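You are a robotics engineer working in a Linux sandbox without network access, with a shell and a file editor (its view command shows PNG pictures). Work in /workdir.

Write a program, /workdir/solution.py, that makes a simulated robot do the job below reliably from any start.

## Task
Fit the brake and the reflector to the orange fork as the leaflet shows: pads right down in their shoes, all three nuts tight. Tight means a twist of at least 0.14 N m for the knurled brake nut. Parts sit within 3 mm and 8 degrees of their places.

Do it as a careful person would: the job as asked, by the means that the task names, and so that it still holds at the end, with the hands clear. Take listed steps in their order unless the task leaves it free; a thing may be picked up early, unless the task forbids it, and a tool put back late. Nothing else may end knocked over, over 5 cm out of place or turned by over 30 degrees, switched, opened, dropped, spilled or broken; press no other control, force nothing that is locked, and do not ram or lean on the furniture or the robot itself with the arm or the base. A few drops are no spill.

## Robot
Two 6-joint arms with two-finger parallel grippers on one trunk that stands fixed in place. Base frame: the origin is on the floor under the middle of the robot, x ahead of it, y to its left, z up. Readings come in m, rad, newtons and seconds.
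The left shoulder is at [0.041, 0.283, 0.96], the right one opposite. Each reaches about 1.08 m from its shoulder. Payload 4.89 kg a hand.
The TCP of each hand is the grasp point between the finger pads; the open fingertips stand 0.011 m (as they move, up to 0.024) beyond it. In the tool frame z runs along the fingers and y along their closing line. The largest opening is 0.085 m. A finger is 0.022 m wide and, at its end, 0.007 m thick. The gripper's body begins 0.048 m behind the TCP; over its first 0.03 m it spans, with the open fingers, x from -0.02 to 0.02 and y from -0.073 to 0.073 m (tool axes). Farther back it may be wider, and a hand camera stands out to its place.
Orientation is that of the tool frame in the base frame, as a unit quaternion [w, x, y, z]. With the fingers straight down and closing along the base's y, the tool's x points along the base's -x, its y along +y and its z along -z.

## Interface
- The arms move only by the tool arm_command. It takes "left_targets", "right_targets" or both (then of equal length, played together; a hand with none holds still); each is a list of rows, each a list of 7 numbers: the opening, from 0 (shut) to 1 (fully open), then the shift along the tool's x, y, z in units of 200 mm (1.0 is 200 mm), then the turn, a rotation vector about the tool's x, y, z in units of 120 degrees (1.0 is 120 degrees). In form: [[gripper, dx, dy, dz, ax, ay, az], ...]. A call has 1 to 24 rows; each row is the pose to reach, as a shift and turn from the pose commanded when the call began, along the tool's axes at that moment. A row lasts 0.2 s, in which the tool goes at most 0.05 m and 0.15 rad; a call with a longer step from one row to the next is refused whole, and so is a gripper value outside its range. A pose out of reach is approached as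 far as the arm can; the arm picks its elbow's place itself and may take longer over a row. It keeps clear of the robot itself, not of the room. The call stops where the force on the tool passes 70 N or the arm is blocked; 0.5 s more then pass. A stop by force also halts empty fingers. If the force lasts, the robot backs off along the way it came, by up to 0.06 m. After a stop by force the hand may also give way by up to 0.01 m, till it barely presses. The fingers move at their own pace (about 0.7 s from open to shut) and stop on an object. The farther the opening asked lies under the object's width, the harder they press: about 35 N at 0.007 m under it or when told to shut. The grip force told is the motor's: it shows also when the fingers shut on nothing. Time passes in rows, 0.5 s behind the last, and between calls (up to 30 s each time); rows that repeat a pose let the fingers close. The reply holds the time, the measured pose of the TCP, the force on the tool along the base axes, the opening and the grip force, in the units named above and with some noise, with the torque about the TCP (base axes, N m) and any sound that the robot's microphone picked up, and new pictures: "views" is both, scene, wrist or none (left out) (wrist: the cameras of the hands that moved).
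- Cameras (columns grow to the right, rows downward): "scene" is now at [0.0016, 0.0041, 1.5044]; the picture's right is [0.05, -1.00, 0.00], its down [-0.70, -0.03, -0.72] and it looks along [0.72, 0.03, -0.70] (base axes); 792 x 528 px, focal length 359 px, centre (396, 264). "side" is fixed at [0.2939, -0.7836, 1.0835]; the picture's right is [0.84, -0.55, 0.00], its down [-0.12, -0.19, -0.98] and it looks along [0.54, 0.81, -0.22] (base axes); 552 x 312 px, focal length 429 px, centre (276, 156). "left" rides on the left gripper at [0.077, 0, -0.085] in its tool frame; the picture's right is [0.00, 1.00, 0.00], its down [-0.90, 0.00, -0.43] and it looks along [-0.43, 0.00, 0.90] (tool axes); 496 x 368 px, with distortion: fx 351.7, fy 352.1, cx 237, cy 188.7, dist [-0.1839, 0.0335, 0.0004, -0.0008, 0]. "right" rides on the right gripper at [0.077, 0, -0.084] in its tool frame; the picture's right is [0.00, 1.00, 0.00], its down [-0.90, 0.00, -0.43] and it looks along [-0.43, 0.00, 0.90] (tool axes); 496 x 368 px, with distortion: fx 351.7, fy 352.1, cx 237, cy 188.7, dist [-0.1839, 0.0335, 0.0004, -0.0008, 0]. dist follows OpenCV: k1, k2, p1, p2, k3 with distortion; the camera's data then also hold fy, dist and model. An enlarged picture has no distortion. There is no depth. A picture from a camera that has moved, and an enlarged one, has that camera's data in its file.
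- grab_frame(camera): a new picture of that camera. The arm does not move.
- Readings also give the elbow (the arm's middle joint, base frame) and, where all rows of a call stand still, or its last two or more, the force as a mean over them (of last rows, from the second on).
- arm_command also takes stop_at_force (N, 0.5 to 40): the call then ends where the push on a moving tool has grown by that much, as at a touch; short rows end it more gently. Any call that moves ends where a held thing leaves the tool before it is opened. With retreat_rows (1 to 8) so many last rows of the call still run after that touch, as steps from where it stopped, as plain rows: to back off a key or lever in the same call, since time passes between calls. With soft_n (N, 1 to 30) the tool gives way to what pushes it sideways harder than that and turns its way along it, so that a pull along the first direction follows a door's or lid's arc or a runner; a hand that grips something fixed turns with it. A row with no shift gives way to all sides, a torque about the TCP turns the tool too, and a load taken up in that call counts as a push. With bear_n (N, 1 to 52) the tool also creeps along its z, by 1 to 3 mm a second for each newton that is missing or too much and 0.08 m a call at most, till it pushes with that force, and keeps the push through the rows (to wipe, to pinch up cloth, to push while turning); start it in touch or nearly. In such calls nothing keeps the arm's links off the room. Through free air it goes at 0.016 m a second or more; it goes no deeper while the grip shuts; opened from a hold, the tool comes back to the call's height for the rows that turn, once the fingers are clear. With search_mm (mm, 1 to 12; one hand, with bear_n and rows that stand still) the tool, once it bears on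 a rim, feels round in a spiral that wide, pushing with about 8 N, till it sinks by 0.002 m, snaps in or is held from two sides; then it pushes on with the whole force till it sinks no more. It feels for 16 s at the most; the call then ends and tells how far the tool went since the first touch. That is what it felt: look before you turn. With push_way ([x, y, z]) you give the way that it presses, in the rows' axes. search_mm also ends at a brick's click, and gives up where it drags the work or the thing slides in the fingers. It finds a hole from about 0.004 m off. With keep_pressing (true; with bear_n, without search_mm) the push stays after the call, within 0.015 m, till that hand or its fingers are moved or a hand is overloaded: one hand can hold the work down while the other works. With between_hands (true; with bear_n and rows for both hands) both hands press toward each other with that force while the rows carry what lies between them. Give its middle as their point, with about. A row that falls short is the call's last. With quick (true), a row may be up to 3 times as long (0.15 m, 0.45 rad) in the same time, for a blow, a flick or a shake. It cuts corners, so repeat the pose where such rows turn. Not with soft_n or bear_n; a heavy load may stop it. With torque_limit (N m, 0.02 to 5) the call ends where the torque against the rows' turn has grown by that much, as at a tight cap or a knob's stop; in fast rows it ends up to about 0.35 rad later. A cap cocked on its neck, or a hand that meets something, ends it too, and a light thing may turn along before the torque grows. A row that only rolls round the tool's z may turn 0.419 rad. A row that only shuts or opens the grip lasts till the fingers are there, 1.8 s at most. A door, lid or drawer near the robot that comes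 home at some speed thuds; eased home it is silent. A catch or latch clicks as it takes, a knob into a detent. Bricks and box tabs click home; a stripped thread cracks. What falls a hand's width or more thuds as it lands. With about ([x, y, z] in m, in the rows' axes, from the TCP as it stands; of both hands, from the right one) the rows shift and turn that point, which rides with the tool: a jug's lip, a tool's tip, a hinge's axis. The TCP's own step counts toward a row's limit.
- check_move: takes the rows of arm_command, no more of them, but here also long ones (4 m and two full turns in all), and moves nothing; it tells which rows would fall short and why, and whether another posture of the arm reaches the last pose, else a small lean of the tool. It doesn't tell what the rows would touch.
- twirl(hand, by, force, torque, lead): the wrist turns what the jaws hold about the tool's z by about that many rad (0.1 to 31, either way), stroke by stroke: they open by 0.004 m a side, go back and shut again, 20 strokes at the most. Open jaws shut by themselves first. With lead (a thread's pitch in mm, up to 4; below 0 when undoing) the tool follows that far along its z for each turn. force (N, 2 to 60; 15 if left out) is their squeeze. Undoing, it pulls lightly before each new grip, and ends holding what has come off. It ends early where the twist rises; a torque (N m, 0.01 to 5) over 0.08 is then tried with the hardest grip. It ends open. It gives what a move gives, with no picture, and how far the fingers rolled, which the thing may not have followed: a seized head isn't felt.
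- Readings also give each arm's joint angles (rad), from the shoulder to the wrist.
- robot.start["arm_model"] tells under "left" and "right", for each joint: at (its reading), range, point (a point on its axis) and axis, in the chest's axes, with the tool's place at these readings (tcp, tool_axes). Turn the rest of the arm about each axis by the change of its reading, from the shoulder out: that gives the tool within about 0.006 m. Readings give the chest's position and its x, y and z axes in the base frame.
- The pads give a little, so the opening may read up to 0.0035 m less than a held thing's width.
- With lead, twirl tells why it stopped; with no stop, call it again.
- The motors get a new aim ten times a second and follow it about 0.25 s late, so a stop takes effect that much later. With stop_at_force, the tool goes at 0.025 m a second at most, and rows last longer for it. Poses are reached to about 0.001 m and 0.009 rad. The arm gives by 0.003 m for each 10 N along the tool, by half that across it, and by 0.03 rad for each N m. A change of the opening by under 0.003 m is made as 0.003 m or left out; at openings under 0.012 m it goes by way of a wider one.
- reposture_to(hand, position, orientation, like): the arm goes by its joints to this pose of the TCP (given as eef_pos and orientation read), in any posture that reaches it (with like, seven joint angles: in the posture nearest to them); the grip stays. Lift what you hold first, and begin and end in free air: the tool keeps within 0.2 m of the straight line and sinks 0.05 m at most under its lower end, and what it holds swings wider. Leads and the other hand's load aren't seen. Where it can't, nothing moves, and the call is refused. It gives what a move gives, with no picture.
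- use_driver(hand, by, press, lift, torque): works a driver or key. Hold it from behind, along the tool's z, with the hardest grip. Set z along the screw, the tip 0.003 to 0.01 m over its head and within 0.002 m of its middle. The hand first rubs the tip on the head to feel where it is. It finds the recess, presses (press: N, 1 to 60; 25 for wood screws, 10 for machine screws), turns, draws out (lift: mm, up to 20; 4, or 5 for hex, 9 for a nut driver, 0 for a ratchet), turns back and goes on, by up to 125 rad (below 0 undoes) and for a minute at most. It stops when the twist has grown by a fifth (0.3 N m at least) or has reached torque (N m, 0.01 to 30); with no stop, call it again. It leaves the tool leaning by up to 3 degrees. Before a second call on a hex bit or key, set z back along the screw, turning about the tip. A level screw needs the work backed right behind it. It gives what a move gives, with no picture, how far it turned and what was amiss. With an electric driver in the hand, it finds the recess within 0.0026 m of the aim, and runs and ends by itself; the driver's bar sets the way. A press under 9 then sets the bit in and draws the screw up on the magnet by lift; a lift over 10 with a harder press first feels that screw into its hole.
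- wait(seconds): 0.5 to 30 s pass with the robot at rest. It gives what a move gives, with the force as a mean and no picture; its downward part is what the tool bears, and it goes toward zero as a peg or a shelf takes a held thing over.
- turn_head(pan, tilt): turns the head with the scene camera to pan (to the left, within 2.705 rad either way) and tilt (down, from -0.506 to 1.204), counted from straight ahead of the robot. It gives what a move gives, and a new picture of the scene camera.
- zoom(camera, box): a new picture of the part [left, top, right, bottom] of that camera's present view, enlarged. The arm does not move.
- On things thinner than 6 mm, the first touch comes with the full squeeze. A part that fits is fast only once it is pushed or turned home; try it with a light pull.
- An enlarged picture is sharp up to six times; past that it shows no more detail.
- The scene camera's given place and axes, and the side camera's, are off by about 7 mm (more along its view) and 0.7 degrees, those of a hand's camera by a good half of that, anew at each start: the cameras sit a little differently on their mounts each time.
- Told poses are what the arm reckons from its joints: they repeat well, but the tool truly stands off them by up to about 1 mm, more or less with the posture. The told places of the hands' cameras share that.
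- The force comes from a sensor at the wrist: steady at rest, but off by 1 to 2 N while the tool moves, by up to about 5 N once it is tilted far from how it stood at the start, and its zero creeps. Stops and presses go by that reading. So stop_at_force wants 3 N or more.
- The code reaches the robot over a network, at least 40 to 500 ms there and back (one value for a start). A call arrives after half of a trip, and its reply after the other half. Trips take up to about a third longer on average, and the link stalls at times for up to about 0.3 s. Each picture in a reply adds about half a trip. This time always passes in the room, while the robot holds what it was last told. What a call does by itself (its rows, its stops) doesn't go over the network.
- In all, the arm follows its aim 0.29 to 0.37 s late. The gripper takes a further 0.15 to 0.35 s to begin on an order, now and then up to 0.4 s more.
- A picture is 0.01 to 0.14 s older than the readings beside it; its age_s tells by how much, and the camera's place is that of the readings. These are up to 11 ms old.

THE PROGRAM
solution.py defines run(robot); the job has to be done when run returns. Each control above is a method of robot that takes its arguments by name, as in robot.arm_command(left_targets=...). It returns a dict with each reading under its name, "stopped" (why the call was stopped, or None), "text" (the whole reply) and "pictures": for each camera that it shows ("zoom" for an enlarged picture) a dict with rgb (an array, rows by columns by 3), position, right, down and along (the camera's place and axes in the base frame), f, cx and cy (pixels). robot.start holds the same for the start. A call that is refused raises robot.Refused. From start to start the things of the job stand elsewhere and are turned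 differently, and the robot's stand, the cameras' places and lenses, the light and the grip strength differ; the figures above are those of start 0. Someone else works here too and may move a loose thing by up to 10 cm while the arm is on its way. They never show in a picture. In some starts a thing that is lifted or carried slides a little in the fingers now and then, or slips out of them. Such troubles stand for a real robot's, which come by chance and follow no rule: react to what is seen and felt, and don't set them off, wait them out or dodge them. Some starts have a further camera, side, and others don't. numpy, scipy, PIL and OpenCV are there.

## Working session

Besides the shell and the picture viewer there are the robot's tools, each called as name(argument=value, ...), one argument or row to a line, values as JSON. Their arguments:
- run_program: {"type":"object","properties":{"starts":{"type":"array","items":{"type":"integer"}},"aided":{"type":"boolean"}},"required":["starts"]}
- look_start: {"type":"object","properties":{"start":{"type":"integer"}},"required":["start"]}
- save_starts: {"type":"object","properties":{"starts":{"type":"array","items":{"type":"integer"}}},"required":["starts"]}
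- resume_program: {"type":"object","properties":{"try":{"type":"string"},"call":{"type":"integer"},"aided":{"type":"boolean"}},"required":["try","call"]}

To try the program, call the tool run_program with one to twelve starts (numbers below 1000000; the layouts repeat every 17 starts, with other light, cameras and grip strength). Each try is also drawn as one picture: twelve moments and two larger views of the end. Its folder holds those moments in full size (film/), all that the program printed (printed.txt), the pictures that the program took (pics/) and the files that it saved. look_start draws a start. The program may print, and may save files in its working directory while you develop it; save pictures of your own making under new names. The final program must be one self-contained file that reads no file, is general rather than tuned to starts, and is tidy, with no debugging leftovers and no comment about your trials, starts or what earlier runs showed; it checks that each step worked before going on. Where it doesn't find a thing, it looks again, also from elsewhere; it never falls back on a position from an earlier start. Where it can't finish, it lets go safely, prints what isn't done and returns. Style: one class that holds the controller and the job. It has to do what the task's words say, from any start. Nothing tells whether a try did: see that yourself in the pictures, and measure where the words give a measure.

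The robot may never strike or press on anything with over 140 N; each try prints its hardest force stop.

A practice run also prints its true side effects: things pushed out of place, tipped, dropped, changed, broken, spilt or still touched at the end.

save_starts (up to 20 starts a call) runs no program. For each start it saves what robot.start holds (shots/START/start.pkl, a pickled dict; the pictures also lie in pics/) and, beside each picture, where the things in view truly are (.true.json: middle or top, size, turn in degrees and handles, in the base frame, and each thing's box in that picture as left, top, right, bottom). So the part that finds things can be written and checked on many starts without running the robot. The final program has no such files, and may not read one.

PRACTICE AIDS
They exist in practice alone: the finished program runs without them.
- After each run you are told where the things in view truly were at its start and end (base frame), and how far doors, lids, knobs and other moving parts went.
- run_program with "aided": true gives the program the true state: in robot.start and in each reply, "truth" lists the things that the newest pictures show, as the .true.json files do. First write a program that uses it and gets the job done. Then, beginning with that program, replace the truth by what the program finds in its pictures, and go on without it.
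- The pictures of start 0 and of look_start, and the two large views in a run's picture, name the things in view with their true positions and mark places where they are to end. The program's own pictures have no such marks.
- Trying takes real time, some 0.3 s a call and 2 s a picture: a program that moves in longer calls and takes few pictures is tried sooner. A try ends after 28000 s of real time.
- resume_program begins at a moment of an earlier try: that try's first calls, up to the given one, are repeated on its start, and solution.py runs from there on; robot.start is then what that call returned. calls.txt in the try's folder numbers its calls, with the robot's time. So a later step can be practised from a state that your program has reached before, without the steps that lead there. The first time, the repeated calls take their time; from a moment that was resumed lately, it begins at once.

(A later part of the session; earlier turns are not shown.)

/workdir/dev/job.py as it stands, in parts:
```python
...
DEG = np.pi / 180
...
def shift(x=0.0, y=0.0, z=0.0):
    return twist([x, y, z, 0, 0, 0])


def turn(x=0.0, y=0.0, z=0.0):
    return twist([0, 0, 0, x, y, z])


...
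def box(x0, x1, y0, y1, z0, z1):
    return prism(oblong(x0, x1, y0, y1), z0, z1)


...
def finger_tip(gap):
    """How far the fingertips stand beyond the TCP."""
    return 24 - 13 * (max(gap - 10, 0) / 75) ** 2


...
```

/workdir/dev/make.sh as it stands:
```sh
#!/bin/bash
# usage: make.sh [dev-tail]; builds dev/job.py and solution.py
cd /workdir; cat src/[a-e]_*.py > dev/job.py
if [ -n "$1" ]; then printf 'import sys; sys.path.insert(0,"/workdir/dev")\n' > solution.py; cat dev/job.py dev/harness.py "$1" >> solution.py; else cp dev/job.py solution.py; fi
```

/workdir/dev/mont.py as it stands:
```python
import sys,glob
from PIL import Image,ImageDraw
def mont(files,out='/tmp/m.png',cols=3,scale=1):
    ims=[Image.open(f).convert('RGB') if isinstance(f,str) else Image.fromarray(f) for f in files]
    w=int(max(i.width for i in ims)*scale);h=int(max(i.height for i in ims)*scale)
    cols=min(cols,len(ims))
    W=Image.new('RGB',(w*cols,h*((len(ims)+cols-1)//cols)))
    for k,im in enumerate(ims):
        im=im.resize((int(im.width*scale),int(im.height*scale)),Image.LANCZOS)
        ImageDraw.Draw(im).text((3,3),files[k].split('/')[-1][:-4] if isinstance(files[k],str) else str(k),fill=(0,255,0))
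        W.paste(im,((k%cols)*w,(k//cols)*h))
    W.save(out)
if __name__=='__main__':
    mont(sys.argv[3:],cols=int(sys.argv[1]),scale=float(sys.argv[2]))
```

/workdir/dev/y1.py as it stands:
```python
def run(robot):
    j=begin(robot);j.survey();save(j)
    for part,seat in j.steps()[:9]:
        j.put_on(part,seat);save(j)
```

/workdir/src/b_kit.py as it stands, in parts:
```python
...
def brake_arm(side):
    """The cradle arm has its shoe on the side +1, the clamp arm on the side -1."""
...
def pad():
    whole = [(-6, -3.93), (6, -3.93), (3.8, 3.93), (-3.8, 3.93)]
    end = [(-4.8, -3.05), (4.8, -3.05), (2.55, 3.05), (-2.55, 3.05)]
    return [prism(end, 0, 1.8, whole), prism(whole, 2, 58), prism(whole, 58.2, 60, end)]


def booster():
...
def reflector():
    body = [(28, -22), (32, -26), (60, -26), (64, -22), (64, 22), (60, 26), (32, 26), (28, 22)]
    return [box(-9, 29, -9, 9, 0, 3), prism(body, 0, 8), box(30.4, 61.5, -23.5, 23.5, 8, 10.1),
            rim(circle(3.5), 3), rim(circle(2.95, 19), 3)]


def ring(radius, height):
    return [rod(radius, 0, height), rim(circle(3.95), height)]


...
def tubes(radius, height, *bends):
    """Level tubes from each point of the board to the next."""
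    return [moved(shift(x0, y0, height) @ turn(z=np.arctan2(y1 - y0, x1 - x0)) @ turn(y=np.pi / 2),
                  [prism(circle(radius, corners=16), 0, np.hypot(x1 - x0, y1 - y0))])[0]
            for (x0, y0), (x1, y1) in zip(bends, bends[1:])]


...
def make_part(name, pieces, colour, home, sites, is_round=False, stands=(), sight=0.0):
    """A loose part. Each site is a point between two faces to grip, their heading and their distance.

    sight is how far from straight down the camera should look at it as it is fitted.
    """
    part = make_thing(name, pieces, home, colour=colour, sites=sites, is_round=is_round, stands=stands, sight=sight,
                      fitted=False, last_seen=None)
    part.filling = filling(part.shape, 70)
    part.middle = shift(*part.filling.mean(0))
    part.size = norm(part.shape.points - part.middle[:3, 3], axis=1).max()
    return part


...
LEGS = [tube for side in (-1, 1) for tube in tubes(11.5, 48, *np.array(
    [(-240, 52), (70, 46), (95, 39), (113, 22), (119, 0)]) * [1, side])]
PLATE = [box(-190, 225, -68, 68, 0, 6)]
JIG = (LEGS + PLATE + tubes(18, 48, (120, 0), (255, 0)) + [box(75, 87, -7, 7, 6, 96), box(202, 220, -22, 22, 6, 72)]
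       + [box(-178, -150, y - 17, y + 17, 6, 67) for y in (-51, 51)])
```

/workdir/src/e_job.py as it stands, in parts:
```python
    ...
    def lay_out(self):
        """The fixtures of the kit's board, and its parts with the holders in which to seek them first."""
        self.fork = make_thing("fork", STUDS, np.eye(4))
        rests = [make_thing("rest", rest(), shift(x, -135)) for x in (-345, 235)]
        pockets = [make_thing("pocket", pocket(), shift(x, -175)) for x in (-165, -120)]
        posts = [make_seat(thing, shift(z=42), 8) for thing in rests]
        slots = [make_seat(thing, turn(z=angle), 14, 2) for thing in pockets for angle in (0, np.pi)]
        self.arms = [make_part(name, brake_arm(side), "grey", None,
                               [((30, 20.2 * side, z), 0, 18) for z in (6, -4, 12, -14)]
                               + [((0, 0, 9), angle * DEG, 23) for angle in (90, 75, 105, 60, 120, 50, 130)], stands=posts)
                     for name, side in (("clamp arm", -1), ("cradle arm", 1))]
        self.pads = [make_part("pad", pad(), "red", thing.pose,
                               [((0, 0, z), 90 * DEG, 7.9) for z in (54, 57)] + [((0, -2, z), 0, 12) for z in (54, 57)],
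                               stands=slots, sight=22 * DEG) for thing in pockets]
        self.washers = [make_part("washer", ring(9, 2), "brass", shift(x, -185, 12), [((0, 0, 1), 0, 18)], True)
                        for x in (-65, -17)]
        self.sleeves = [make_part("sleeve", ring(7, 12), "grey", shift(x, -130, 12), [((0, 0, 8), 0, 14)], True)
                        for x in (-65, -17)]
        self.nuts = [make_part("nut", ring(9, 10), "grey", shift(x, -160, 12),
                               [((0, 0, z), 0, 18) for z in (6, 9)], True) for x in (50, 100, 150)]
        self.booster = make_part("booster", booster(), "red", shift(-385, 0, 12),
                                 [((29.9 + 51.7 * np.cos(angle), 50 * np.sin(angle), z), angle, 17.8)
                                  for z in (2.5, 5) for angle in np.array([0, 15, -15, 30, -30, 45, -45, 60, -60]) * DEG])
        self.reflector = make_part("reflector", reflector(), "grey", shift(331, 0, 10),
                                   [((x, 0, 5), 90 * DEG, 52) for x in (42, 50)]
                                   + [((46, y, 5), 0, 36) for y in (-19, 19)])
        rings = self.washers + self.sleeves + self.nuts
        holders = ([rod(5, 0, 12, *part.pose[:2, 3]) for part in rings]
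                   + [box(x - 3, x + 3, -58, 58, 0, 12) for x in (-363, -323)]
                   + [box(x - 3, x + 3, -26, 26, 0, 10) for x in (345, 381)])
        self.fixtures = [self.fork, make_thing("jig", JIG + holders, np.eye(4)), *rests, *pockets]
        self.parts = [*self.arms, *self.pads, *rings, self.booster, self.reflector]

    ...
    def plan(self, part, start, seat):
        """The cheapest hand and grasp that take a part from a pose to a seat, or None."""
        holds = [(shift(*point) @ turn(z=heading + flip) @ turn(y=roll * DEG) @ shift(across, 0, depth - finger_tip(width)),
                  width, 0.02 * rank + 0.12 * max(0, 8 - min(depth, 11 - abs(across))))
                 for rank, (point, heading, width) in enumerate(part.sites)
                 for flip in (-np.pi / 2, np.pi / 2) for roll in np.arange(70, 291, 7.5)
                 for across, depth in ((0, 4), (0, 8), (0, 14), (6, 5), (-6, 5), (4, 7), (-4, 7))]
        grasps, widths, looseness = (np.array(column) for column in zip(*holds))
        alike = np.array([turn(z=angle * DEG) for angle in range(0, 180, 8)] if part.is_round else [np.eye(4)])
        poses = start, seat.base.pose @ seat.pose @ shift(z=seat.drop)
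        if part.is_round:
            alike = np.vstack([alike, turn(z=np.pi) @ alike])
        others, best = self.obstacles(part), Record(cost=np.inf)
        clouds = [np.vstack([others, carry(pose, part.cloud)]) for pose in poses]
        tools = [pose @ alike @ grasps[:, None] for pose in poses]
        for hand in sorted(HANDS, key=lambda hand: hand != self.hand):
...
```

View /tmp/m.png

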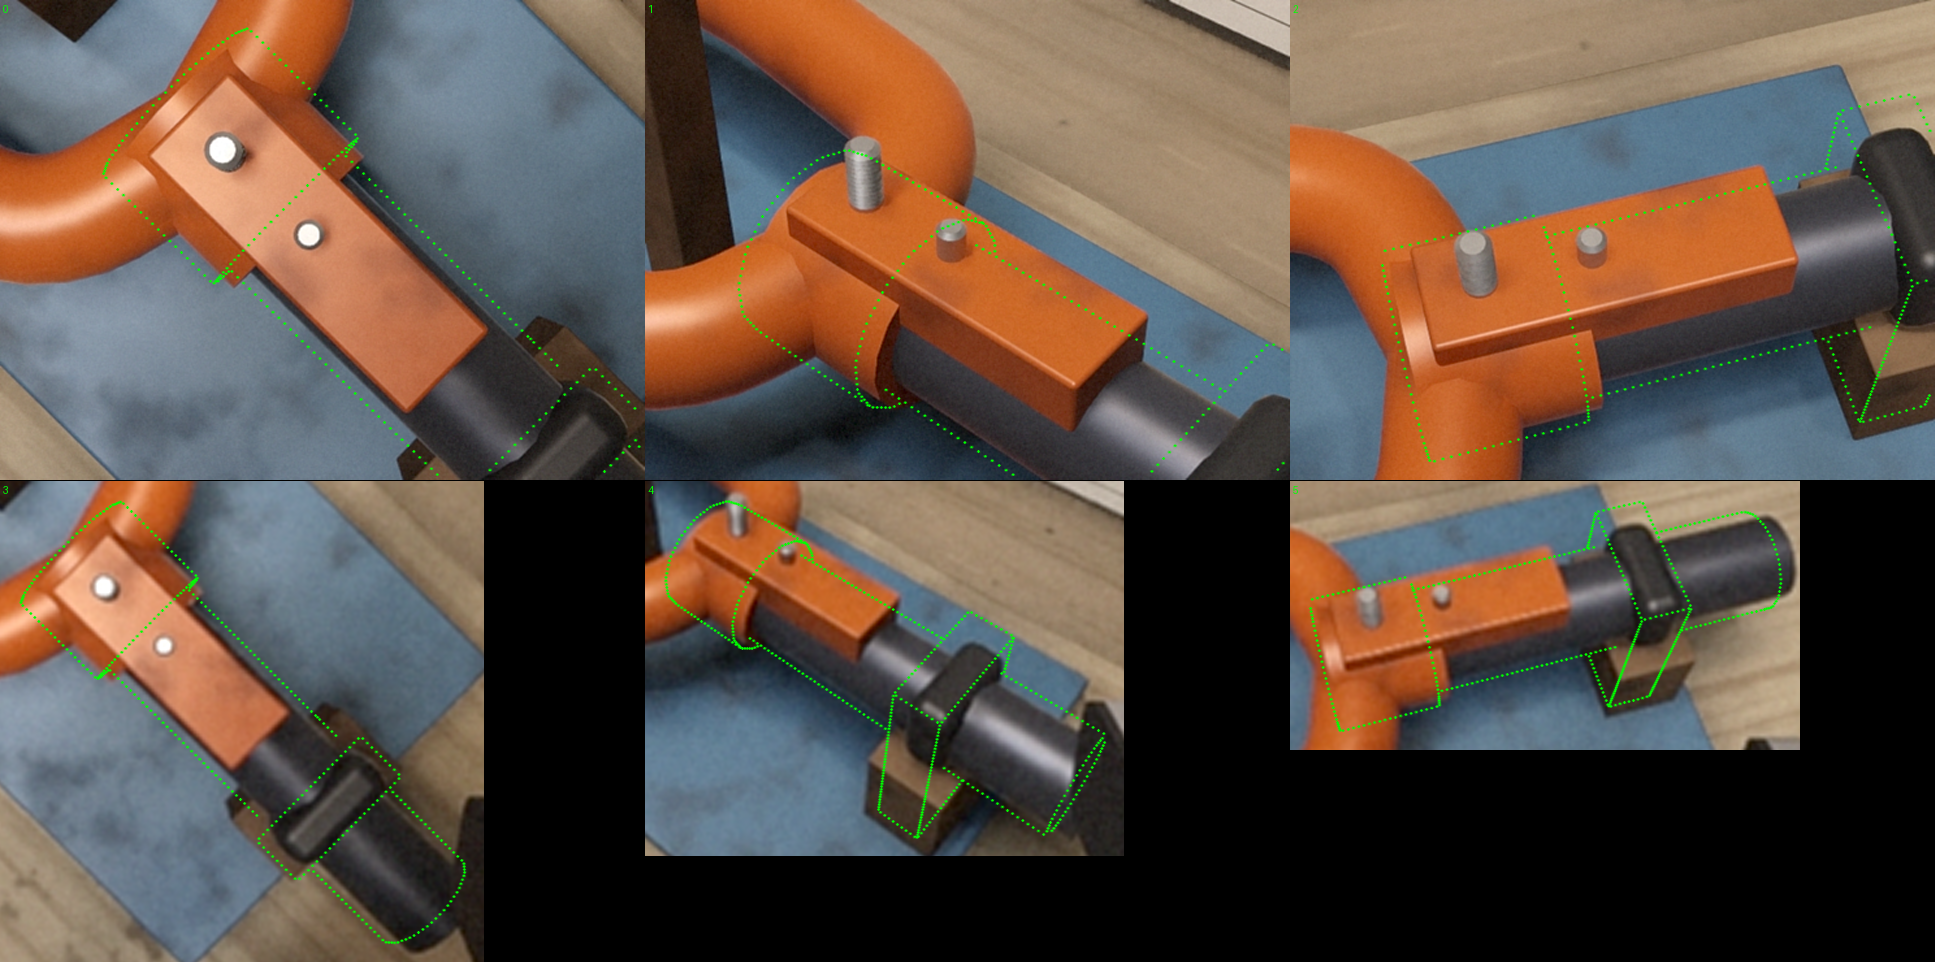

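```bash
cd /workdir && python3 - <<'EOF'
p='src/b_kit.py';s=open(p).read()
s=s.replace('''JIG = (LEGS + PLATE + tubes(18, 48, (120, 0), (255, 0)) + [box(75, 87, -7, 7, 6, 96), box(202, 220, -22, 22, 6, 72)]
       + [box(-178, -150, y - 17, y + 17, 6, 67) for y in (-51, 51)])''','''JIG = (LEGS + PLATE + tubes(19, 48, (120, 0), (150, 0)) + tubes(15, 48, (150, 0), (255, 0))
       + [box(75, 87, -7, 7, 6, 96), box(205, 219, -18, 18, 6, 66), box(202, 222, -22, 22, 6, 46)]
       + [box(-178, -150, y - 17, y + 17, 6, 67) for y in (-51, 51)])''')
s=s.replace('''Each site is a point between two faces to grip, their heading and their distance.
''','''Each site is a point between two faces to grip, their heading, their distance and a cost.
''')
open(p,'w').write(s)
p='src/e_job.py';s=open(p).read()
a=s.index('        self.arms = [make_part');b=s.index('        rings = self.washers')
s=s[:a]+'''        self.arms = [make_part(name, brake_arm(side), "grey", None,
                               [((30, 20.2 * side, z), 0, 18, abs(z - 4) / 200) for z in (6, -4, 12, -14)]
                               + [((0, 0, 9), (90 + off) * DEG, 23, abs(off) / 300) for off in (0, -15, 15, -30, 30, -40, 40)],
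                               stands=posts) for name, side in (("clamp arm", -1), ("cradle arm", 1))]
        self.pads = [make_part("pad", pad(), "red", thing.pose,
                               [((0, 0, z), 90 * DEG, 7.9, 0) for z in (54, 57)] + [((0, -2, z), 0, 12, 0.3) for z in (54, 57)],
                               stands=slots, sight=22 * DEG) for thing in pockets]
        self.washers = [make_part("washer", ring(9, 2), "brass", shift(x, -185, 12), [((0, 0, 1), 0, 18, 0)], True)
                        for x in (-65, -17)]
        self.sleeves = [make_part("sleeve", ring(7, 12), "grey", shift(x, -130, 12), [((0, 0, 9), 0, 14, 0)], True)
                        for x in (-65, -17)]
        self.nuts = [make_part("nut", ring(9, 10), "grey", shift(x, -160, 12),
                               [((0, 0, z), 0, 18, (z - 6) / 100) for z in (6, 8, 10)], True) for x in (50, 100, 150)]
        self.booster = make_part("booster", booster(), "red", shift(-385, 0, 12),
                                 [((29.9 + 51.7 * np.cos(angle), 50 * np.sin(angle), z), angle, 19, z / 20)
                                  for z in (2.5, 5) for angle in np.arange(-60, 61, 15) * DEG])
        self.reflector = make_part("reflector", reflector(), "grey", shift(331, 0, 10),
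                                   [((x, 0, 5), 90 * DEG, 52, 0) for x in (42, 50)]
                                   + [((46, y, z), 0, 36, z / 20) for y in (-19, -15, 15, 19) for z in (4, 6)])
'''+s[b:]
s=s.replace('''        holds = [(shift(*point) @ turn(z=heading + flip) @ turn(y=roll * DEG) @ shift(across, 0, depth - finger_tip(width)),
                  width, 0.02 * rank + 0.12 * max(0, 8 - min(depth, 11 - abs(across))))
                 for rank, (point, heading, width) in enumerate(part.sites)
                 for flip in (-np.pi / 2, np.pi / 2) for roll in np.arange(70, 291, 7.5)
                 for across, depth in ((0, 4), (0, 8), (0, 14), (6, 5), (-6, 5), (4, 7), (-4, 7))]
''','''        holds = []
        for point, heading, width, cost in part.sites:
            site = shift(*point) @ turn(z=heading)
            cost += 0.008 * abs((inv(site) @ part.middle)[1, 3])
            holds += [(site @ turn(z=flip) @ turn(y=roll * DEG) @ shift(across, 0, depth - finger_tip(width)),
                       width, cost + 0.12 * max(0, 8 - min(depth, 11 - abs(across))))
                      for flip in (-np.pi / 2, np.pi / 2) for roll in np.arange(70, 291, 7.5)
                      for across, depth in ((0, 4), (0, 8), (0, 14), (6, 5), (-6, 5), (4, 7), (-4, 7))]
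''')
open(p,'w').write(s)
EOF
dev/make.sh dev/y1.py; cd dev; python3 plancheck.py 0 11 16 5 | cut -c1-130
```

```text
START 0 [885. -35. 739.]
  clamp arm   0.47 l w18 fork [l32 az-90 c0.5 sp77][l32 az0 c0.5 sp58][ 1.  0. 22.] 0s
  cradle arm  0.48 l w23 fork [l32 az180 c0.5 sp69][l32 az-90 c0.5 sp79][ 24. -20.  34.] 0s
  pad         1.09 r w12.0 clamp arm [l10 az180 c0.2 sp37][l10 az-0 c0.2 sp36][-8.  0. 22.] 1s
  pad         0.58 r w7.9 cradle arm [l2 az90 c0.0 sp101][l2 az90 c0.0 sp37][-6.  0. 22.] 1s
  washer      0.54 r w18 fork [l32 az16 c0.5 sp257][l32 az-12 c0.5 sp71][-6.  0. 19.] 2s
  washer      0.54 r w18 fork [l32 az-36 c0.5 sp209][l32 az-12 c0.5 sp144][-6.  0. 19.] 2s
  sleeve      0.46 r w14 fork [l17 az144 c0.3 sp65][l18 az0 c0.3 sp35][-4. -0. 17.] 1s
  sleeve      0.40 r w14 fork [l17 az-164 c0.3 sp43][l18 az96 c0.3 sp68][-4. -0. 17.] 1s
  booster     2.38 l w19 fork [l18 az-45 c0.3 sp187][l18 az-45 c0.3 sp46][-13.  -2.  18.] 2s
  nut         0.21 l w18 fork [l32 az16 c0.5 sp160][l32 az-68 c0.5 sp39][-0. -0. 16.] 0s
  nut         0.23 l w18 fork [l32 az24 c0.5 sp108][l32 az-12 c0.5 sp135][-2.  0. 19.] 1s
  reflector   0.39 r w52 fork [l32 az90 c0.5 sp90][l32 az90 c0.5 sp95][ 0.  0. 12.] 0s
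  nut         0.40 r w18 fork [l40 az24 c0.6 sp365][l40 az96 c0.6 sp75][-7.  0. 20.] 3s
START 11 [985.  15. 739.]
  clamp arm   0.70 r w18 fork [l40 az-90 c0.6 sp67][l40 az0 c0.6 sp28][ 0.  0. 21.] 0s
  cradle arm  2.22 l w23 fork [l25 az-165 c0.4 sp17][l25 az-75 c0.4 sp13][ 26. -12.  34.] 1s
  pad         0.15 l w7.9 pocket [l18 az90 c0.3 sp107][l18 az-90 c0.3 sp155][-1.  0. 19.] 1s
  pad         1.57 l w12.0 cradle arm [l55 az0 c0.8 sp274][l55 az0 c0.8 sp66][-7.  0. 22.] 1s
  washer      0.66 l w18 fork [l47 az16 c0.7 sp216][l47 az-36 c0.7 sp31][-6. -0. 19.] 1s
  washer      0.55 l w18 fork [l32 az24 c0.5 sp161][l32 az24 c0.5 sp28][-6.  0. 19.] 2s
  sleeve      0.66 l w14 fork [l47 az16 c0.7 sp170][l47 az-36 c0.7 sp31][-6. -0. 19.] 1s
  sleeve      0.55 l w14 fork [l32 az24 c0.5 sp115][l32 az16 c0.5 sp41][-6.  0. 19.] 1s
  booster     2.49 l w19 fork [l32 az-45 c0.5 sp131][l32 az-45 c0.5 sp39][-12.  -2.  15.] 1s
  nut         0.59 r w18 fork [l47 az-12 c0.7 sp180][l47 az32 c0.7 sp23][-3. -0. 19.] 3s
  nut         0.22 r w18 fork [l32 az24 c0.5 sp216][l32 az-12 c0.5 sp33][-2. -0. 19.] 1s
  reflector   2.75 r w36 fork [l12 az0 c-0.2 sp78][l12 az0 c-0.2 sp38][-24.   4.  23.] 1s
  nut         0.58 r w18 fork [l32 az24 c0.5 sp232][l32 az24 c0.5 sp73][-8. -0. 22.] 4s
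START 16 [935. 165. 739.]
  clamp arm   0.47 l w18 fork [l32 az-90 c0.5 sp144][l32 az0 c0.5 sp105][ 1.  0. 22.] 0s
  cradle arm  0.50 l w23 fork [l25 az180 c0.4 sp57][l25 az-90 c0.4 sp76][ 26. -20.  31.] 0s
  pad         0.94 l w12.0 clamp arm [l18 az180 c0.3 sp131][l18 az-0 c0.3 sp52][-3.  0. 22.] 1s
  pad         0.97 l w7.9 cradle arm [l18 az-90 c0.3 sp219][l18 az-90 c0.3 sp35][-7.  0. 22.] 1s
  washer      0.55 l w18 fork [l32 az24 c0.5 sp301][l32 az16 c0.5 sp73][-6.  0. 19.] 1s
  washer      0.55 l w18 fork [l32 az-156 c0.5 sp77][l32 az16 c0.5 sp153][-6. -0. 19.] 2s
  sleeve      0.41 l w14 fork [l17 az24 c0.3 sp213][l18 az8 c0.3 sp32][-4. -0. 17.] 1s
  sleeve      0.41 l w14 fork [l17 az-156 c0.3 sp81][l18 az-84 c0.3 sp73][-4. -0. 17.] 1s
  booster     2.21 l w19 fork [l25 az-45 c0.4 sp151][l25 az-45 c0.4 sp117][-13.  -2.  17.] 2s
  nut         0.21 l w18 fork [l32 az24 c0.5 sp229][l32 az-68 c0.5 sp45][ 0. -0. 16.] 0s
  nut         0.34 l w18 fork [l40 az24 c0.6 sp210][l40 az64 c0.6 sp61][ 0.  0. 16.] 1s
  reflector   2.95 r w36 fork [l12 az0 c-0.2 sp103][l12 az0 c-0.2 sp29][-24.   4.  23.] 1s
  nut         0.57 r w18 fork [l40 az-12 c0.6 sp184][l40 az72 c0.6 sp43][-7. -0. 20.] 6s
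START 5 [935.  15. 739.]
  clamp arm   0.47 l w18 fork [l32 az-90 c0.5 sp67][l32 az0 c0.5 sp41][ 1.  0. 22.] 0s
  cradle arm  0.50 l w23 fork [l25 az180 c0.4 sp59][l25 az-90 c0.4 sp38][ 26. -20.  31.] 0s
  pad         1.57 l w12.0 clamp arm [l25 az180 c0.4 sp65][l25 az-0 c0.4 sp18][-3.  0. 22.] 0s
  pad         1.29 l w12.0 cradle arm [l18 az0 c0.3 sp240][l18 az0 c0.3 sp28][ 1.  0. 23.] 2s
  washer      0.55 l w18 fork [l32 az-156 c0.5 sp51][l32 az-4 c0.5 sp34][-6. -0. 19.] 1s
  washer      0.55 l w18 fork [l32 az24 c0.5 sp202][l32 az24 c0.5 sp72][-6.  0. 19.] 2s
  sleeve      0.55 l w14 fork [l32 az16 c0.5 sp196][l32 az-36 c0.5 sp41][-6. -0. 19.] 1s
  sleeve      0.41 l w14 fork [l17 az16 c0.3 sp141][l18 az-84 c0.3 sp32][ 4. -0. 17.] 1s
  booster     2.18 l w19 fork [l18 az-45 c0.3 sp141][l18 az-45 c0.3 sp28][-13.  -2.  18.] 1s
  nut         0.24 l w18 fork [l40 az16 c0.6 sp165][l40 az-68 c0.6 sp26][-0. -0. 16.] 1s
  nut         0.35 l w18 fork [l32 az16 c0.5 sp122][l32 az-28 c0.5 sp119][-6. -0. 20.] 2s
  reflector   0.39 r w52 fork [l32 az90 c0.5 sp47][l32 az90 c0.5 sp40][ 0.  0. 12.] 0s
  nut         0.58 r w18 fork [l32 az24 c0.5 sp280][l32 az24 c0.5 sp121][-8.  0. 22.] 7s
```

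```bash
cd /workdir && sed -i 's/for angle in np.arange(-60, 61, 15) \* DEG/for angle in np.arange(-90, 91, 15) * DEG/' src/e_job.py && dev/make.sh dev/y1.py && cd dev && python3 plancheck.py 0 11 | grep -E "booster|START"
```

```text
START 0 [885. -35. 739.]
  booster     1.51 l w19 fork [l40 az-75 c0.6 sp192][l40 az-75 c0.6 sp108][-18.  -2.  12.] 2s
START 11 [985.  15. 739.]
  booster     1.31 l w19 fork [l40 az-75 c0.6 sp87][l40 az-75 c0.6 sp35][-18.  -2.  12.] 1s
```

run_program(
  starts=[0],
  aided=true,
)

```text
start 0: the program crashed; ended at 760 s after 432 calls; force stops 0; side effects: br booster is still touched; picture: runs/018_start0/film.png
truly, at the start (base frame, m): cradle brake arm middle [0.73, 0.344, 0.743], turned 16.0 degrees; clamp brake arm middle [0.689, -0.214, 0.745], turned -92.0 degrees; brake pad middle [0.71, 0.13, 0.769], turned -90.0 degrees; boss washer middle [0.7, 0.03, 0.752], turned -90.0 degrees; booster sleeve middle [0.755, 0.03, 0.757], turned -90.0 degrees; brake pad middle [0.71, 0.085, 0.769], turned -90.0 degrees; boss washer middle [0.7, -0.018, 0.752], turned -90.0 degrees; booster sleeve middle [0.755, -0.018, 0.757], turned -90.0 degrees; brake booster middle [0.885, 0.309, 0.753], turned -90.0 degrees; white reflector middle [0.885, -0.393, 0.754], turned -90.0 degrees; knurled brake nut middle [0.725, -0.085, 0.756], turned -90.0 degrees; knurled brake nut middle [0.725, -0.135, 0.756], turned -90.0 degrees; knurled brake nut middle [0.726, -0.185, 0.756], turned -83.0 degrees
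truly, at the end (base frame, m): cradle brake arm middle [0.847, -0.082, 0.794], turned -91.0 degrees; clamp brake arm middle [0.927, -0.079, 0.796], turned -86.0 degrees; brake pad middle [0.906, -0.065, 0.802], turned 94.0 degrees; boss washer middle [0.928, -0.034, 0.823], turned -44.0 degrees; booster sleeve middle [0.927, -0.034, 0.83], turned 39.0 degrees; brake pad middle [0.868, -0.064, 0.802], turned -90.0 degrees; boss washer middle [0.844, -0.034, 0.823], turned -48.0 degrees; booster sleeve middle [0.844, -0.034, 0.83], turned -130.0 degrees; brake booster middle [0.888, -0.077, 0.852], turned -84.0 degrees; white reflector middle [0.885, -0.392, 0.754], turned -90.0 degrees; knurled brake nut middle [0.725, -0.085, 0.756], turned -90.0 degrees; knurled brake nut middle [0.725, -0.135, 0.756], turned -90.0 degrees; knurled brake nut middle [0.726, -0.185, 0.756], turned -83.0 degrees; fork jig middle [0.886, -0.037, 0.793], turned -90.0 degrees; brake board middle [0.81, -0.035, 0.759], turned -90.0 degrees; leaflet middle [1.146, -0.08, 0.863], turned -90.0 degrees
 much as was asked; the commanded pose now l
367 t=678 lower : True gap 17.5 F [ 2.9 -2.1  0.2] h 10.0 (10s)
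373 t=685 bear_down : False gap 17.5 F [ 2.6 -2.   7. ] (27s)
373 t=685 insert : False gap 17.5 F [ 2.6 -2.   7. ] h 9.9 (36s)
  fit092 measure_load q=0.60 [-0.4 -0.8 -0.6  0.3 -4.1  0. ]
  fit093 measure_load q=0.73 [-0.9 -0.   0.9  0.2 -7.7  1.6]
  fit094 measure_base q=0.60 [ 0.2  0.2 -0.   0.  -0.   0. ]
385 t=700 line_up :  gap 17.5 F [ 2.8 -1.8 -0.9] (15s)
  STOP call 386: stopped in row 8 (left hand): the force on the tool changed by as much as was asked; the commanded pose now li
386 t=703 lower : True gap 17.5 F [ 3.1 -1.9 -0.7] h 13.2 (7s)
395 t=713 bear_down : False gap 17.5 F [ 3.1 -2.6  7.6] (43s)
395 t=713 insert : False gap 17.5 F [ 3.1 -2.6  7.6] h 11.1 (50s)
  fit095 measure_load q=0.70 [ 0.7  0.6 -0.5  0.5 -3.3  0.2]
  fit096 measure_base q=0.57 [-0.4  0.   0.4  0.   0.  -0. ]
406 t=727 line_up :  gap 17.5 F [ 3.  -1.8 -1.3] (14s)
  STOP call 407: stopped in row 6 (left hand): the force on the tool changed by as much as was asked; the commanded pose now li
407 t=729 lower : True gap 17.5 F [ 2.8 -2.1 -0.4] h 14.1 (5s)
414 t=737 bear_down : False gap 17.5 F [ 2.9 -2.3  7. ] (32s)
414 t=737 insert : False gap 17.5 F [ 2.9 -2.3  7. ] h 13.9 (37s)
  fit097 measure_load q=0.76 [-0.9  0.2  0.4 -0.2 -2.1 -0.2]
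  fit098 measure_base q=0.59 [ 0.4 -0.3 -0.4  0.   0.   0. ]
425 t=751 line_up :  gap 17.5 F [ 3.3 -2.7 -1.3] (14s)
  STOP call 426: stopped in row 6 (left hand): the force on the tool changed by as much as was asked; the commanded pose now li
426 t=753 lower : True gap 17.5 F [ 2.8 -2.4  0. ] h 14.7 (4s)
431 t=759 bear_down : False gap 17.5 F [ 2.6 -3.   6. ] (22s)
431 t=759 insert : False gap 17.5 F [ 2.6 -3.   6. ] h 14.7 (26s)
Traceback (most recent call last):
  File "solution.py", line 1161, in run
    j.put_on(part,seat);save(j)
    ~~~~~~~~^^^^^^^^^^^
  File "solution.py", line 1130, in f
    t=time.time();r=g(s,*a,**k)
                    ~^^^^^^^^^^
  File "solution.py", line 1070, in put_on
    self.carry_to(part, plan)
    ~~~~~~~~~~~~~^^^^^^^^^^^^
  File "solution.py", line 1060, in carry_to
    raise RuntimeError(f"the {part.name} won't go into its place")
RuntimeError: the booster won't go into its place
```

```bash
cd /workdir && cut -c1-170 runs/018_start0/printed.txt | sed -n 1,175p
```

```text
19 t=34 calibrate :  gap 85.2 F [-0.6  1.1 -1.6] (18s)
36 t=60 calibrate :  gap 85.2 F [ 2.5 -2.3  0.9] (18s)
  fit001 find_kit q=0.61 [-6.9  0.9 -1.8 -0.   0.   0.3]
  fit002 find_kit q=0.63 [ 0.   0.1 -0.3 -0.   0.   0.1]
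42 t=74 find_kit :  gap 85.2 F [ 0.9 -1.1 -1.1] (11s)
  fit003 spot q=0.18 [ 1.6 -1.9 -3.1 -2.   0.2  1.5]
  fit004 spot q=0.65 [-1.6 -0.5  2.  10.9  1.3  1.9]
  fit005 spot q=0.17 [-1.2  0.7  0.4 -7.2 -3.   1.3]
42 t=74 spot clamp arm: True gap 85.2 F [ 0.9 -1.1 -1.1] (5s)
  fit006 spot q=0.73 [ 1.8  1.3 -3.6 -8.1  0.5 -1.5]
  fit007 spot q=0.33 [-0.6  2.1 -0.5 14.3  5.4 -0.2]
  fit008 spot q=0.21 [ 2.8 -2.5  0.1  3.7 -0.1 -1. ]
42 t=74 spot cradle arm: True gap 85.2 F [ 0.9 -1.1 -1.1] (5s)
42 t=74 survey :  gap 85.2 F [ 0.9 -1.1 -1.1] (67s)
SAVED 42
42 t=74 route clamp arm: cost 1.53 right w18 seat fork [lean 41 az 176 camz 0.7 spare 69][lean 12 az 0 camz -0.2 spare 54] (2s)
  fit009 take q=0.68 [ 0.3  0.2 -0.6  0.4  0.3 -0.1]
51 t=108 take clamp arm:  gap 18.0 F [-1.4  0.5 -1.2] (22s)
  fit010 measure_load q=0.49 [-0.6  0.1  0.4 -0.  -0.4 -0.1]
  fit011 measure_load q=0.48 [-0.5  0.1  0.5 -0.1 -0.6 -0.3]
  fit012 measure_load q=0.48 [-0.5  0.1  0.5 -0.1 -0.6 -0.3]
  fit013 measure_base q=0.63 [-0.3 -2.   0.8 -0.   0.  -0. ]
62 t=125 line_up :  gap 18.0 F [ 0.4  0.9 -2. ] (17s)
  STOP call 65: stopped in row 14 (right hand): the force on the tool changed by as much as was asked; the commanded pose now 
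65 t=138 lower : True gap 18.0 F [ 5.   1.7 -2.5] h 2.6 (21s)
74 t=149 bear_down : False gap 18.0 F [-0.6 -0.5  5.1] (28s)
  fit014 measure_load q=0.43 [ 0.   0.   0.2 -0.1  0.2  0. ]
  fit015 measure_load q=0.43 [-0.   0.   0.3 -0.1  0.2  0. ]
  fit016 measure_load q=0.43 [-0.   0.   0.3 -0.1  0.2  0. ]
75 t=149 insert : True gap 18.0 F [-0.6 -0.5  5.1] h 0.1 (50s)
77 t=154 let_go :  gap 24.4 F [ 1.8  0.5 -0.8] (7s)
  fit017 measure_base q=0.50 [0.6 1.  0.2 0.  0.  0. ]
  fit018 check_seat q=0.65 [ 0.8  0.1 -1.3  2.7 -0.4  1.1]
81 t=158 check_seat clamp arm:  gap 70.8 F [ 0.9  0.1 -0.5] (5s)
81 t=158 put_on clamp arm:  gap 70.8 F [ 0.9  0.1 -0.5] (107s)
SAVED 81
81 t=158 route cradle arm: cost 1.07 left w18 seat rest [lean 24 az 126 camz -0.4 spare 182][lean 33 az -180 camz 0.5 spare 39] (5s)
  fit019 take q=0.66 [-0.2  1.  -1.  -0.3 -0.3 -0.2]
89 t=180 take cradle arm:  gap 18.0 F [-0.6  0.8  0.4] (15s)
  fit020 measure_load q=0.67 [-0.4  0.2  0.8  0.   1.8  0.1]
  fit021 measure_load q=0.70 [-0.8  0.2  1.7  0.1  3.6  0.2]
  fit022 measure_load q=0.70 [-0.8  0.2  1.8  0.1  3.8  0.2]
  fit023 measure_base q=0.63 [-0.9 -1.   0.2 -0.   0.  -0. ]
100 t=199 line_up :  gap 18.0 F [ 0.  0. -2.] (20s)
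  STOP call 101: stopped in row 13 (left hand): the force on the tool changed by as much as was asked; the commanded pose now l
101 t=202 lower : True gap 18.0 F [-0.4  1.3 -1.7] h 2.3 (6s)
105 t=207 bear_down : True gap 18.0 F [-0.7  0.6 -1.7] (14s)
106 t=208 lower : False gap 18.0 F [-0.6  0.9  0. ] h -1.9 (5s)
  fit024 measure_load q=0.59 [ 0.3 -0.5  0.5  0.1  0.4  0. ]
  fit025 measure_load q=0.61 [ 0.1 -0.5  0.9  0.2  1.   0.1]
  fit026 measure_load q=0.61 [ 0.1 -0.5  0.9  0.2  1.   0.1]
107 t=208 insert : True gap 18.0 F [-0.6  0.9  0. ] h -2.1 (27s)
109 t=213 let_go :  gap 24.4 F [-0.5  0.1 -1.9] (5s)
  fit027 measure_base q=0.66 [-0.2 -0.  -0.6  0.   0.   0. ]
  fit028 check_seat q=0.59 [ 0.5  0.6 -0.8 -0.8 -0.1  0.3]
  fit029 check_seat q=0.59 [ 0.5  0.6 -4.6 -1.  -0.1  0.4]
  fit030 check_seat q=0.61 [ 0.1  0.6 -9.4 -0.   1.1  0. ]
113 t=216 check_seat cradle arm:  gap 70.8 F [-0.4  0.5 -1.2] (4s)
113 t=216 route cradle arm: cost 0.48 left w23 seat fork [lean 33 az -89 camz 0.5 spare 235][lean 32 az -90 camz 0.5 spare 79] (0s)
  fit031 take q=0.63 [ 0.3  0.4 -0.8  0.5  0.3 -0.3]
119 t=231 take cradle arm:  gap 22.8 F [-0.1 -1.2  2.6] (13s)
  fit032 measure_load q=0.71 [ 0.   0.4  0.1  0.  -0.2  0. ]
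  fit033 measure_base q=0.61 [ 1.5  2.4  0.   0.  -0.   0. ]
128 t=247 line_up :  gap 22.8 F [ 1.  -0.8 -1. ] (15s)
  STOP call 132: stopped in row 2 (left hand): the force on the tool changed by as much as was asked; the commanded pose now li
132 t=263 lower : True gap 22.8 F [ 1.6 -1.1  0.8] h 0.0 (27s)
  fit034 measure_load q=0.67 [-0.1 -0.1 -0.2  0.1 -0.2 -0. ]
  fit035 measure_load q=0.67 [ 0.  -0.  -0.3 -0.1 -0.3 -0.2]
  fit036 measure_load q=0.67 [ 0.1 -0.  -0.4 -0.1 -0.3 -0.2]
133 t=263 insert : True gap 22.8 F [ 1.6 -1.1  0.8] h 0.2 (28s)
135 t=267 let_go :  gap 29.3 F [ 1.5 -1.5 -0.7] (6s)
  fit037 measure_base q=0.56 [-0.   0.2  0.3  0.   0.   0. ]
  fit038 check_seat q=0.68 [ 0.   0.  -0.5  2.4  0.8  0.2]
139 t=271 check_seat cradle arm:  gap 70.3 F [ 1.4 -1.1 -0.5] (4s)
139 t=271 put_on cradle arm:  gap 70.3 F [ 1.4 -1.1 -0.5] (149s)
SAVED 139
139 t=271 route pad: cost 1.09 right w12.0 seat clamp arm [lean 10 az -180 camz 0.2 spare 34][lean 11 az 15 camz 0.2 spare 40] (1s)
  fit039 take q=0.80 [-0.8 -2.3  0.  -0.  -0.   0.1]
147 t=291 take pad:  gap 11.5 F [ 0.2  0.7 -0.5] (15s)
  fit040 measure_load q=0.59 [-0.2 -0.2  0.1  0.1  0.4  0. ]
  fit041 measure_load q=0.61 [-1.3 -0.3  1.4  0.   0.7  0.1]
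  fit042 measure_load q=0.62 [-2.3 -0.2  2.6 -0.   1.1  0.3]
  fit043 measure_base q=0.78 [-1.4 -1.8  0.5  0.   0.  -0.2]
158 t=311 line_up :  gap 11.5 F [-0.5  0.  -0.9] (19s)
  STOP call 161: stopped in row 20 (right hand): the force on the tool changed by as much as was asked; the commanded pose now 
161 t=326 lower : True gap 11.5 F [ 0.5  1.6 -0.8] h 5.6 (39s)
166 t=331 bear_down : True gap 11.5 F [ 0.   0.4 -0.8] (16s)
  STOP call 167: stopped in row 8 (right hand): the force on the tool changed by as much as was asked; the commanded pose now l
167 t=334 lower : True gap 11.5 F [0.6 0.1 0.4] h 0.2 (6s)
176 t=344 bear_down : False gap 11.5 F [ 0.1 -0.6  9.9] (31s)
  fit044 measure_load q=0.36 [-0.1 -0.  -0.   0.   0.  -0. ]
  fit045 measure_load q=0.36 [-0.3 -0.   0.2  0.   0.3 -0. ]
  fit046 measure_load q=0.44 [-4.8  0.3  1.9 -0.1 10.3 -0.5]
177 t=344 insert : True gap 11.5 F [ 0.1 -0.6  9.9] h -3.0 (93s)
179 t=348 let_go :  gap 18.4 F [ 0.1 -0.2 -1.5] (7s)
  fit047 measure_base q=0.72 [ 1.7 -1.6  0.3  0.   0.   3.6]
  fit048 check_seat q=0.63 [-0.8 -0.1  0.6 -0.2 -0.6 -1. ]
183 t=352 check_seat pad:  gap 70.1 F [ 0.5  0.6 -1.6] (4s)
183 t=352 put_on pad:  gap 70.1 F [ 0.5  0.6 -1.6] (143s)
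SAVED 183
183 t=352 route pad: cost 0.60 right w7.9 seat cradle arm [lean 3 az 90 camz 0.0 spare 105][lean 5 az 99 camz 0.1 spare 40] (1s)
  fit049 take q=0.80 [-1.2 -2.7  0.3  0.2 -0.1  0.7]
191 t=373 take pad:  gap 7.6 F [-0.4  0.3 -1.7] (16s)
  fit050 measure_load q=0.67 [-0.5  0.2 -0.1  0.1  0.1  0. ]
  fit051 measure_load q=0.67 [-1.1  0.2  0.9  0.1  0.3  0.2]
  fit052 measure_load q=0.68 [-1.8  0.2  2.   0.   0.5  0.1]
  fit053 measure_base q=0.75 [-0.9 -1.9 -0.6  0.  -0.  -0. ]
199 t=384 line_up :  gap 7.6 F [-0.5 -0.1 -0.6] (12s)
  STOP call 203: stopped in row 6 (right hand): the force on the tool changed by as much as was asked; the commanded pose now l
203 t=401 lower : True gap 7.6 F [-0.8  1.6 -0.1] h 1.7 (38s)
213 t=413 bear_down : False gap 7.6 F [-1.3 -1.2 10.4] (33s)
  fit054 measure_load q=0.75 [ 0.4 -0.3  0.2  0.5  0.3 -0. ]
214 t=413 insert : True gap 7.6 F [-1.3 -1.2 10.4] h 0.6 (72s)
216 t=417 let_go :  gap 13.7 F [-0.6  0.2 -1.3] (7s)
  fit055 measure_base q=0.76 [ 0.1 -0.4  0.1  0.   0.  -0.1]
  fit056 check_seat q=0.68 [ 1.1  0.1  1.1  0.5 -0.1  0.1]
220 t=421 check_seat pad:  gap 70.3 F [ 0.7 -0.1 -1. ] (4s)
220 t=421 put_on pad:  gap 70.3 F [ 0.7 -0.1 -1. ] (114s)
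SAVED 220
220 t=421 route washer: cost 0.30 right w18 seat fork [lean 32 az -44 camz 0.5 spare 156][lean 32 az 0 camz 0.5 spare 83] (1s)
  fit057 take q=0.83 [-1.4 -2.2 -0.2  0.   0.   0. ]
228 t=441 take washer:  gap 17.3 F [ 1.1 -0.1  0.1] (16s)
  fit058 measure_load q=0.82 [-0.1  0.4  0.2  0.   0.1 -0. ]
  fit059 measure_base q=0.62 [-1.  -2.1 -0.1 -0.   0.   0. ]
237 t=455 line_up :  gap 17.3 F [ 1.1  0.3 -1. ] (18s)
239 t=462 lower : False gap 17.3 F [1.3 0.  0.5] h 9.7 (11s)
  fit060 measure_load q=0.79 [-0.3  0.3  0.   0.  -0.  -0. ]
240 t=462 insert : True gap 17.3 F [1.3 0.  0.5] h 9.5 (13s)
242 t=466 let_go :  gap 24.4 F [ 0.7 -0.5 -1.1] (13s)
  fit061 measure_base q=0.60 [-0.1  0.1  0.2 -0.  -0.   0. ]
  fit062 check_seat q=0.86 [ 0.  -0.2  0.7 -0.   0.   0. ]
246 t=470 check_seat washer:  gap 70.1 F [ 1.6 -0.8 -1.3] (4s)
246 t=470 put_on washer:  gap 70.1 F [ 1.6 -0.8 -1.3] (68s)
SAVED 246
246 t=470 route washer: cost 0.34 right w18 seat fork [lean 40 az -44 camz 0.6 spare 192][lean 40 az -4 camz 0.6 spare 171] (1s)
  fit063 take q=0.81 [-0.4 -0.6 -0.2  0.   0.   0. ]
252 t=482 take washer:  gap 17.3 F [2.7 0.2 0.5] (10s)
  fit064 measure_load q=0.78 [-0.1  0.5  0.3  0.  -0.  -0. ]
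  fit065 measure_base q=0.64 [ 0.   0.1 -0.1  0.  -0.  -0. ]
260 t=494 line_up :  gap 17.3 F [ 1.4 -1.4 -0.6] (15s)
262 t=501 lower : False gap 17.3 F [ 1.8 -0.3  1.1] h 9.8 (18s)
  fit066 measure_load q=0.77 [-0.1  0.1  0.1 -0.  -0.  -0. ]
263 t=501 insert : True gap 17.3 F [ 1.8 -0.3  1.1] h 9.7 (20s)
265 t=505 let_go :  gap 24.4 F [ 1.4 -0.1 -1. ] (6s)
  fit067 measure_base q=0.66 [ 0.1  0.  -0.   0.  -0.  -0. ]
  fit068 check_seat q=0.86 [-0.   0.1  0.6  0.   0.  -0. ]
269 t=509 check_seat washer:  gap 70.1 F [ 1.5 -0.4 -1.7] (4s)
269 t=509 put_on washer:  gap 70.1 F [ 1.5 -0.4 -1.7] (61s)
SAVED 269
269 t=509 route sleeve: cost 0.54 right w14 seat fork [lean 32 az -52 camz 0.5 spare 99][lean 33 az 80 camz 0.5 spare 39] (1s)
  fit069 take q=0.84 [-0.7 -0.4 -0.1  0.1  0.1  0. ]
275 t=522 take sleeve:  gap 13.9 F [2.  0.8 0.4] (12s)
  fit070 measure_load q=0.82 [ 0.1 -0.   0.2  0.   0.   0. ]
  fit071 measure_base q=0.61 [ 0.2 -0.5  0.5  0.  -0.  -0. ]
286 t=543 line_up :  gap 13.7 F [ 0.4 -1.  -2.9] (23s)
288 t=552 lower : False gap 13.7 F [-0.4  0.3 -3. ] h 1.9 (9s)
  fit072 measure_load q=0.77 [-0.2 -0.3 -0.  -0.  -0.4  0. ]
289 t=552 insert : True gap 13.7 F [-0.4  0.3 -3. ] h 1.8 (10s)
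291 t=555 let_go :  gap 19.9 F [-0.2 -0.6 -3.1] (3s)
  fit073 measure_base q=0.60 [ 0.   0.1 -0.4 -0.  -0.  -0. ]
  fit074 check_seat q=0.82 [-0.4 -0.4  0.5 -0.  -0.1  0. ]
295 t=559 check_seat sleeve:  gap 70.8 F [ 0.4 -0.7 -2.7] (4s)
295 t=559 put_on sleeve:  gap 70.8 F [ 0.4 -0.7 -2.7] (57s)
SAVED 295
295 t=559 route sleeve: cost 0.55 right w14 seat fork [lean 18 az 136 camz 0.3 spare 95][lean 18 az 96 camz 0.3 spare 66] (2s)
  fit075 take q=0.86 [-0.3 -0.5 -0.   0.1  0.   0. ]
301 t=574 take sleeve:  gap 13.7 F [-0.1 -0.1 -1.3] (12s)
  fit076 measure_load q=0.76 [ 0.   0.8  0.2 -0.1  0.2 -0. ]
  fit077 measure_base q=0.65 [ 0.1 -0.3  0.1 -0.  -0.  -0. ]
309 t=584 line_up :  gap 13.7 F [ 0.   0.2 -1.9] (12s)
311 t=593 lower : False gap 13.7 F [-0.6  0.2 -1.1] h 2.1 (9s)
  fit078 measure_load q=0.73 [-0.1 -0.3  0.1 -0.   0.1  0. ]
312 t=593 insert : True gap 13.7 F [-0.6  0.2 -1.1] h 2.0 (9s)
314 t=596 let_go :  gap 19.9 F [ 0.4  0.4 -2.4] (3s)
  fit079 measure_base q=0.65 [ 0.   0.  -0.4 -0.  -0.   0. ]
```

```bash
cd /workdir && cut -c1-170 runs/018_start0/printed.txt | sed -n 176,205p; ls runs/018_start0 | grep -E "f0(8[0-9]|9)"; python3 dev/mont.py 3 0.9 runs/018_start0/f08[1-9]*.jpg runs/018_start0/f09[0-3]*.jpg
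```

```text
  fit080 check_seat q=0.82 [-0.1 -0.2  0.5  0.7  0.1  0. ]
318 t=600 check_seat sleeve:  gap 70.1 F [-0.2  0.2 -2.9] (4s)
318 t=600 put_on sleeve:  gap 70.1 F [-0.2  0.2 -2.9] (45s)
SAVED 318
318 t=600 route booster: cost 1.51 left w19 seat fork [lean 40 az -75 camz 0.6 spare 192][lean 40 az -75 camz 0.6 spare 107] (2s)
  fit081 take q=0.78 [-0.3  1.5  0.9 -0.  -0.2 -0.2]
325 t=618 take booster:  gap 17.5 F [ 1.7 -1.6  0.6] (14s)
  fit082 measure_load q=0.67 [-2.1  1.3 -1.1  0.4  0.1 -0.3]
  fit083 measure_load q=0.67 [-1.2  1.4 -2.3  0.2  0.5 -1.2]
  fit084 measure_load q=0.71 [-1.   1.4 -2.6  0.   0.4 -1.3]
  fit085 measure_base q=0.56 [ 1.1  2.6 -1.1  0.   0.  -0. ]
333 t=630 line_up :  gap 17.5 F [ 1.7 -1.7 -0.7] (13s)
  STOP call 334: stopped in row 13 (left hand): the force on the tool changed by as much as was asked; the commanded pose now l
334 t=634 lower : True gap 17.5 F [ 2.2 -2.   0.9] h 9.5 (11s)
338 t=638 bear_down : False gap 17.5 F [ 1.5 -1.6  6.5] (18s)
338 t=638 insert : False gap 17.5 F [ 1.5 -1.6  6.5] h 9.6 (29s)
  fit086 measure_load q=0.60 [ 0.   0.  -0.6  0.5 -3.8  0.1]
  fit087 measure_load q=0.71 [ 0.3  0.4 -0.2  0.3 -7.5  1.1]
  fit088 measure_base q=0.63 [ 0.2 -0.  -0.   0.   0.  -0. ]
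346 t=648 line_up :  gap 17.5 F [ 2.8 -1.4 -0.9] (9s)
  STOP call 347: stopped in row 11 (left hand): the force on the tool changed by as much as was asked; the commanded pose now l
347 t=651 lower : True gap 17.5 F [ 2.9 -2.4  0.8] h 10.1 (10s)
353 t=658 bear_down : False gap 17.5 F [ 1.9 -2.4  6.9] (27s)
353 t=658 insert : False gap 17.5 F [ 1.9 -2.4  6.9] h 10.2 (37s)
  fit089 measure_load q=0.58 [ 0.1 -0.5 -0.6  0.2 -3.9  0.1]
  fit090 measure_load q=0.74 [ 0.1 -0.2  1.   0.2 -8.   1.2]
  fit091 measure_base q=0.61 [ 0.3 -0.1  0.1  0.  -0.   0. ]
366 t=675 line_up :  gap 17.5 F [ 2.5 -1.9 -1. ] (18s)
  STOP call 367: stopped in row 12 (left hand): the force on the tool changed by as much as was asked; the commanded pose now l
367 t=678 lower : True gap 17.5 F [ 2.9 -2.1  0.2] h 10.0 (10s)
f080_check_seat.jpg
f081_take.jpg
f082_measure_load.jpg
f083_measure_load.jpg
f084_measure_load.jpg
f085_measure_base.jpg
f086_measure_load.jpg
f087_measure_load.jpg
f088_measure_base.jpg
f089_measure_load.jpg
f090_measure_load.jpg
f091_measure_base.jpg
f092_measure_load.jpg
f093_measure_load.jpg
f094_measure_base.jpg
f095_measure_load.jpg
f096_measure_base.jpg
f097_measure_load.jpg
f098_measure_base.jpg
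```

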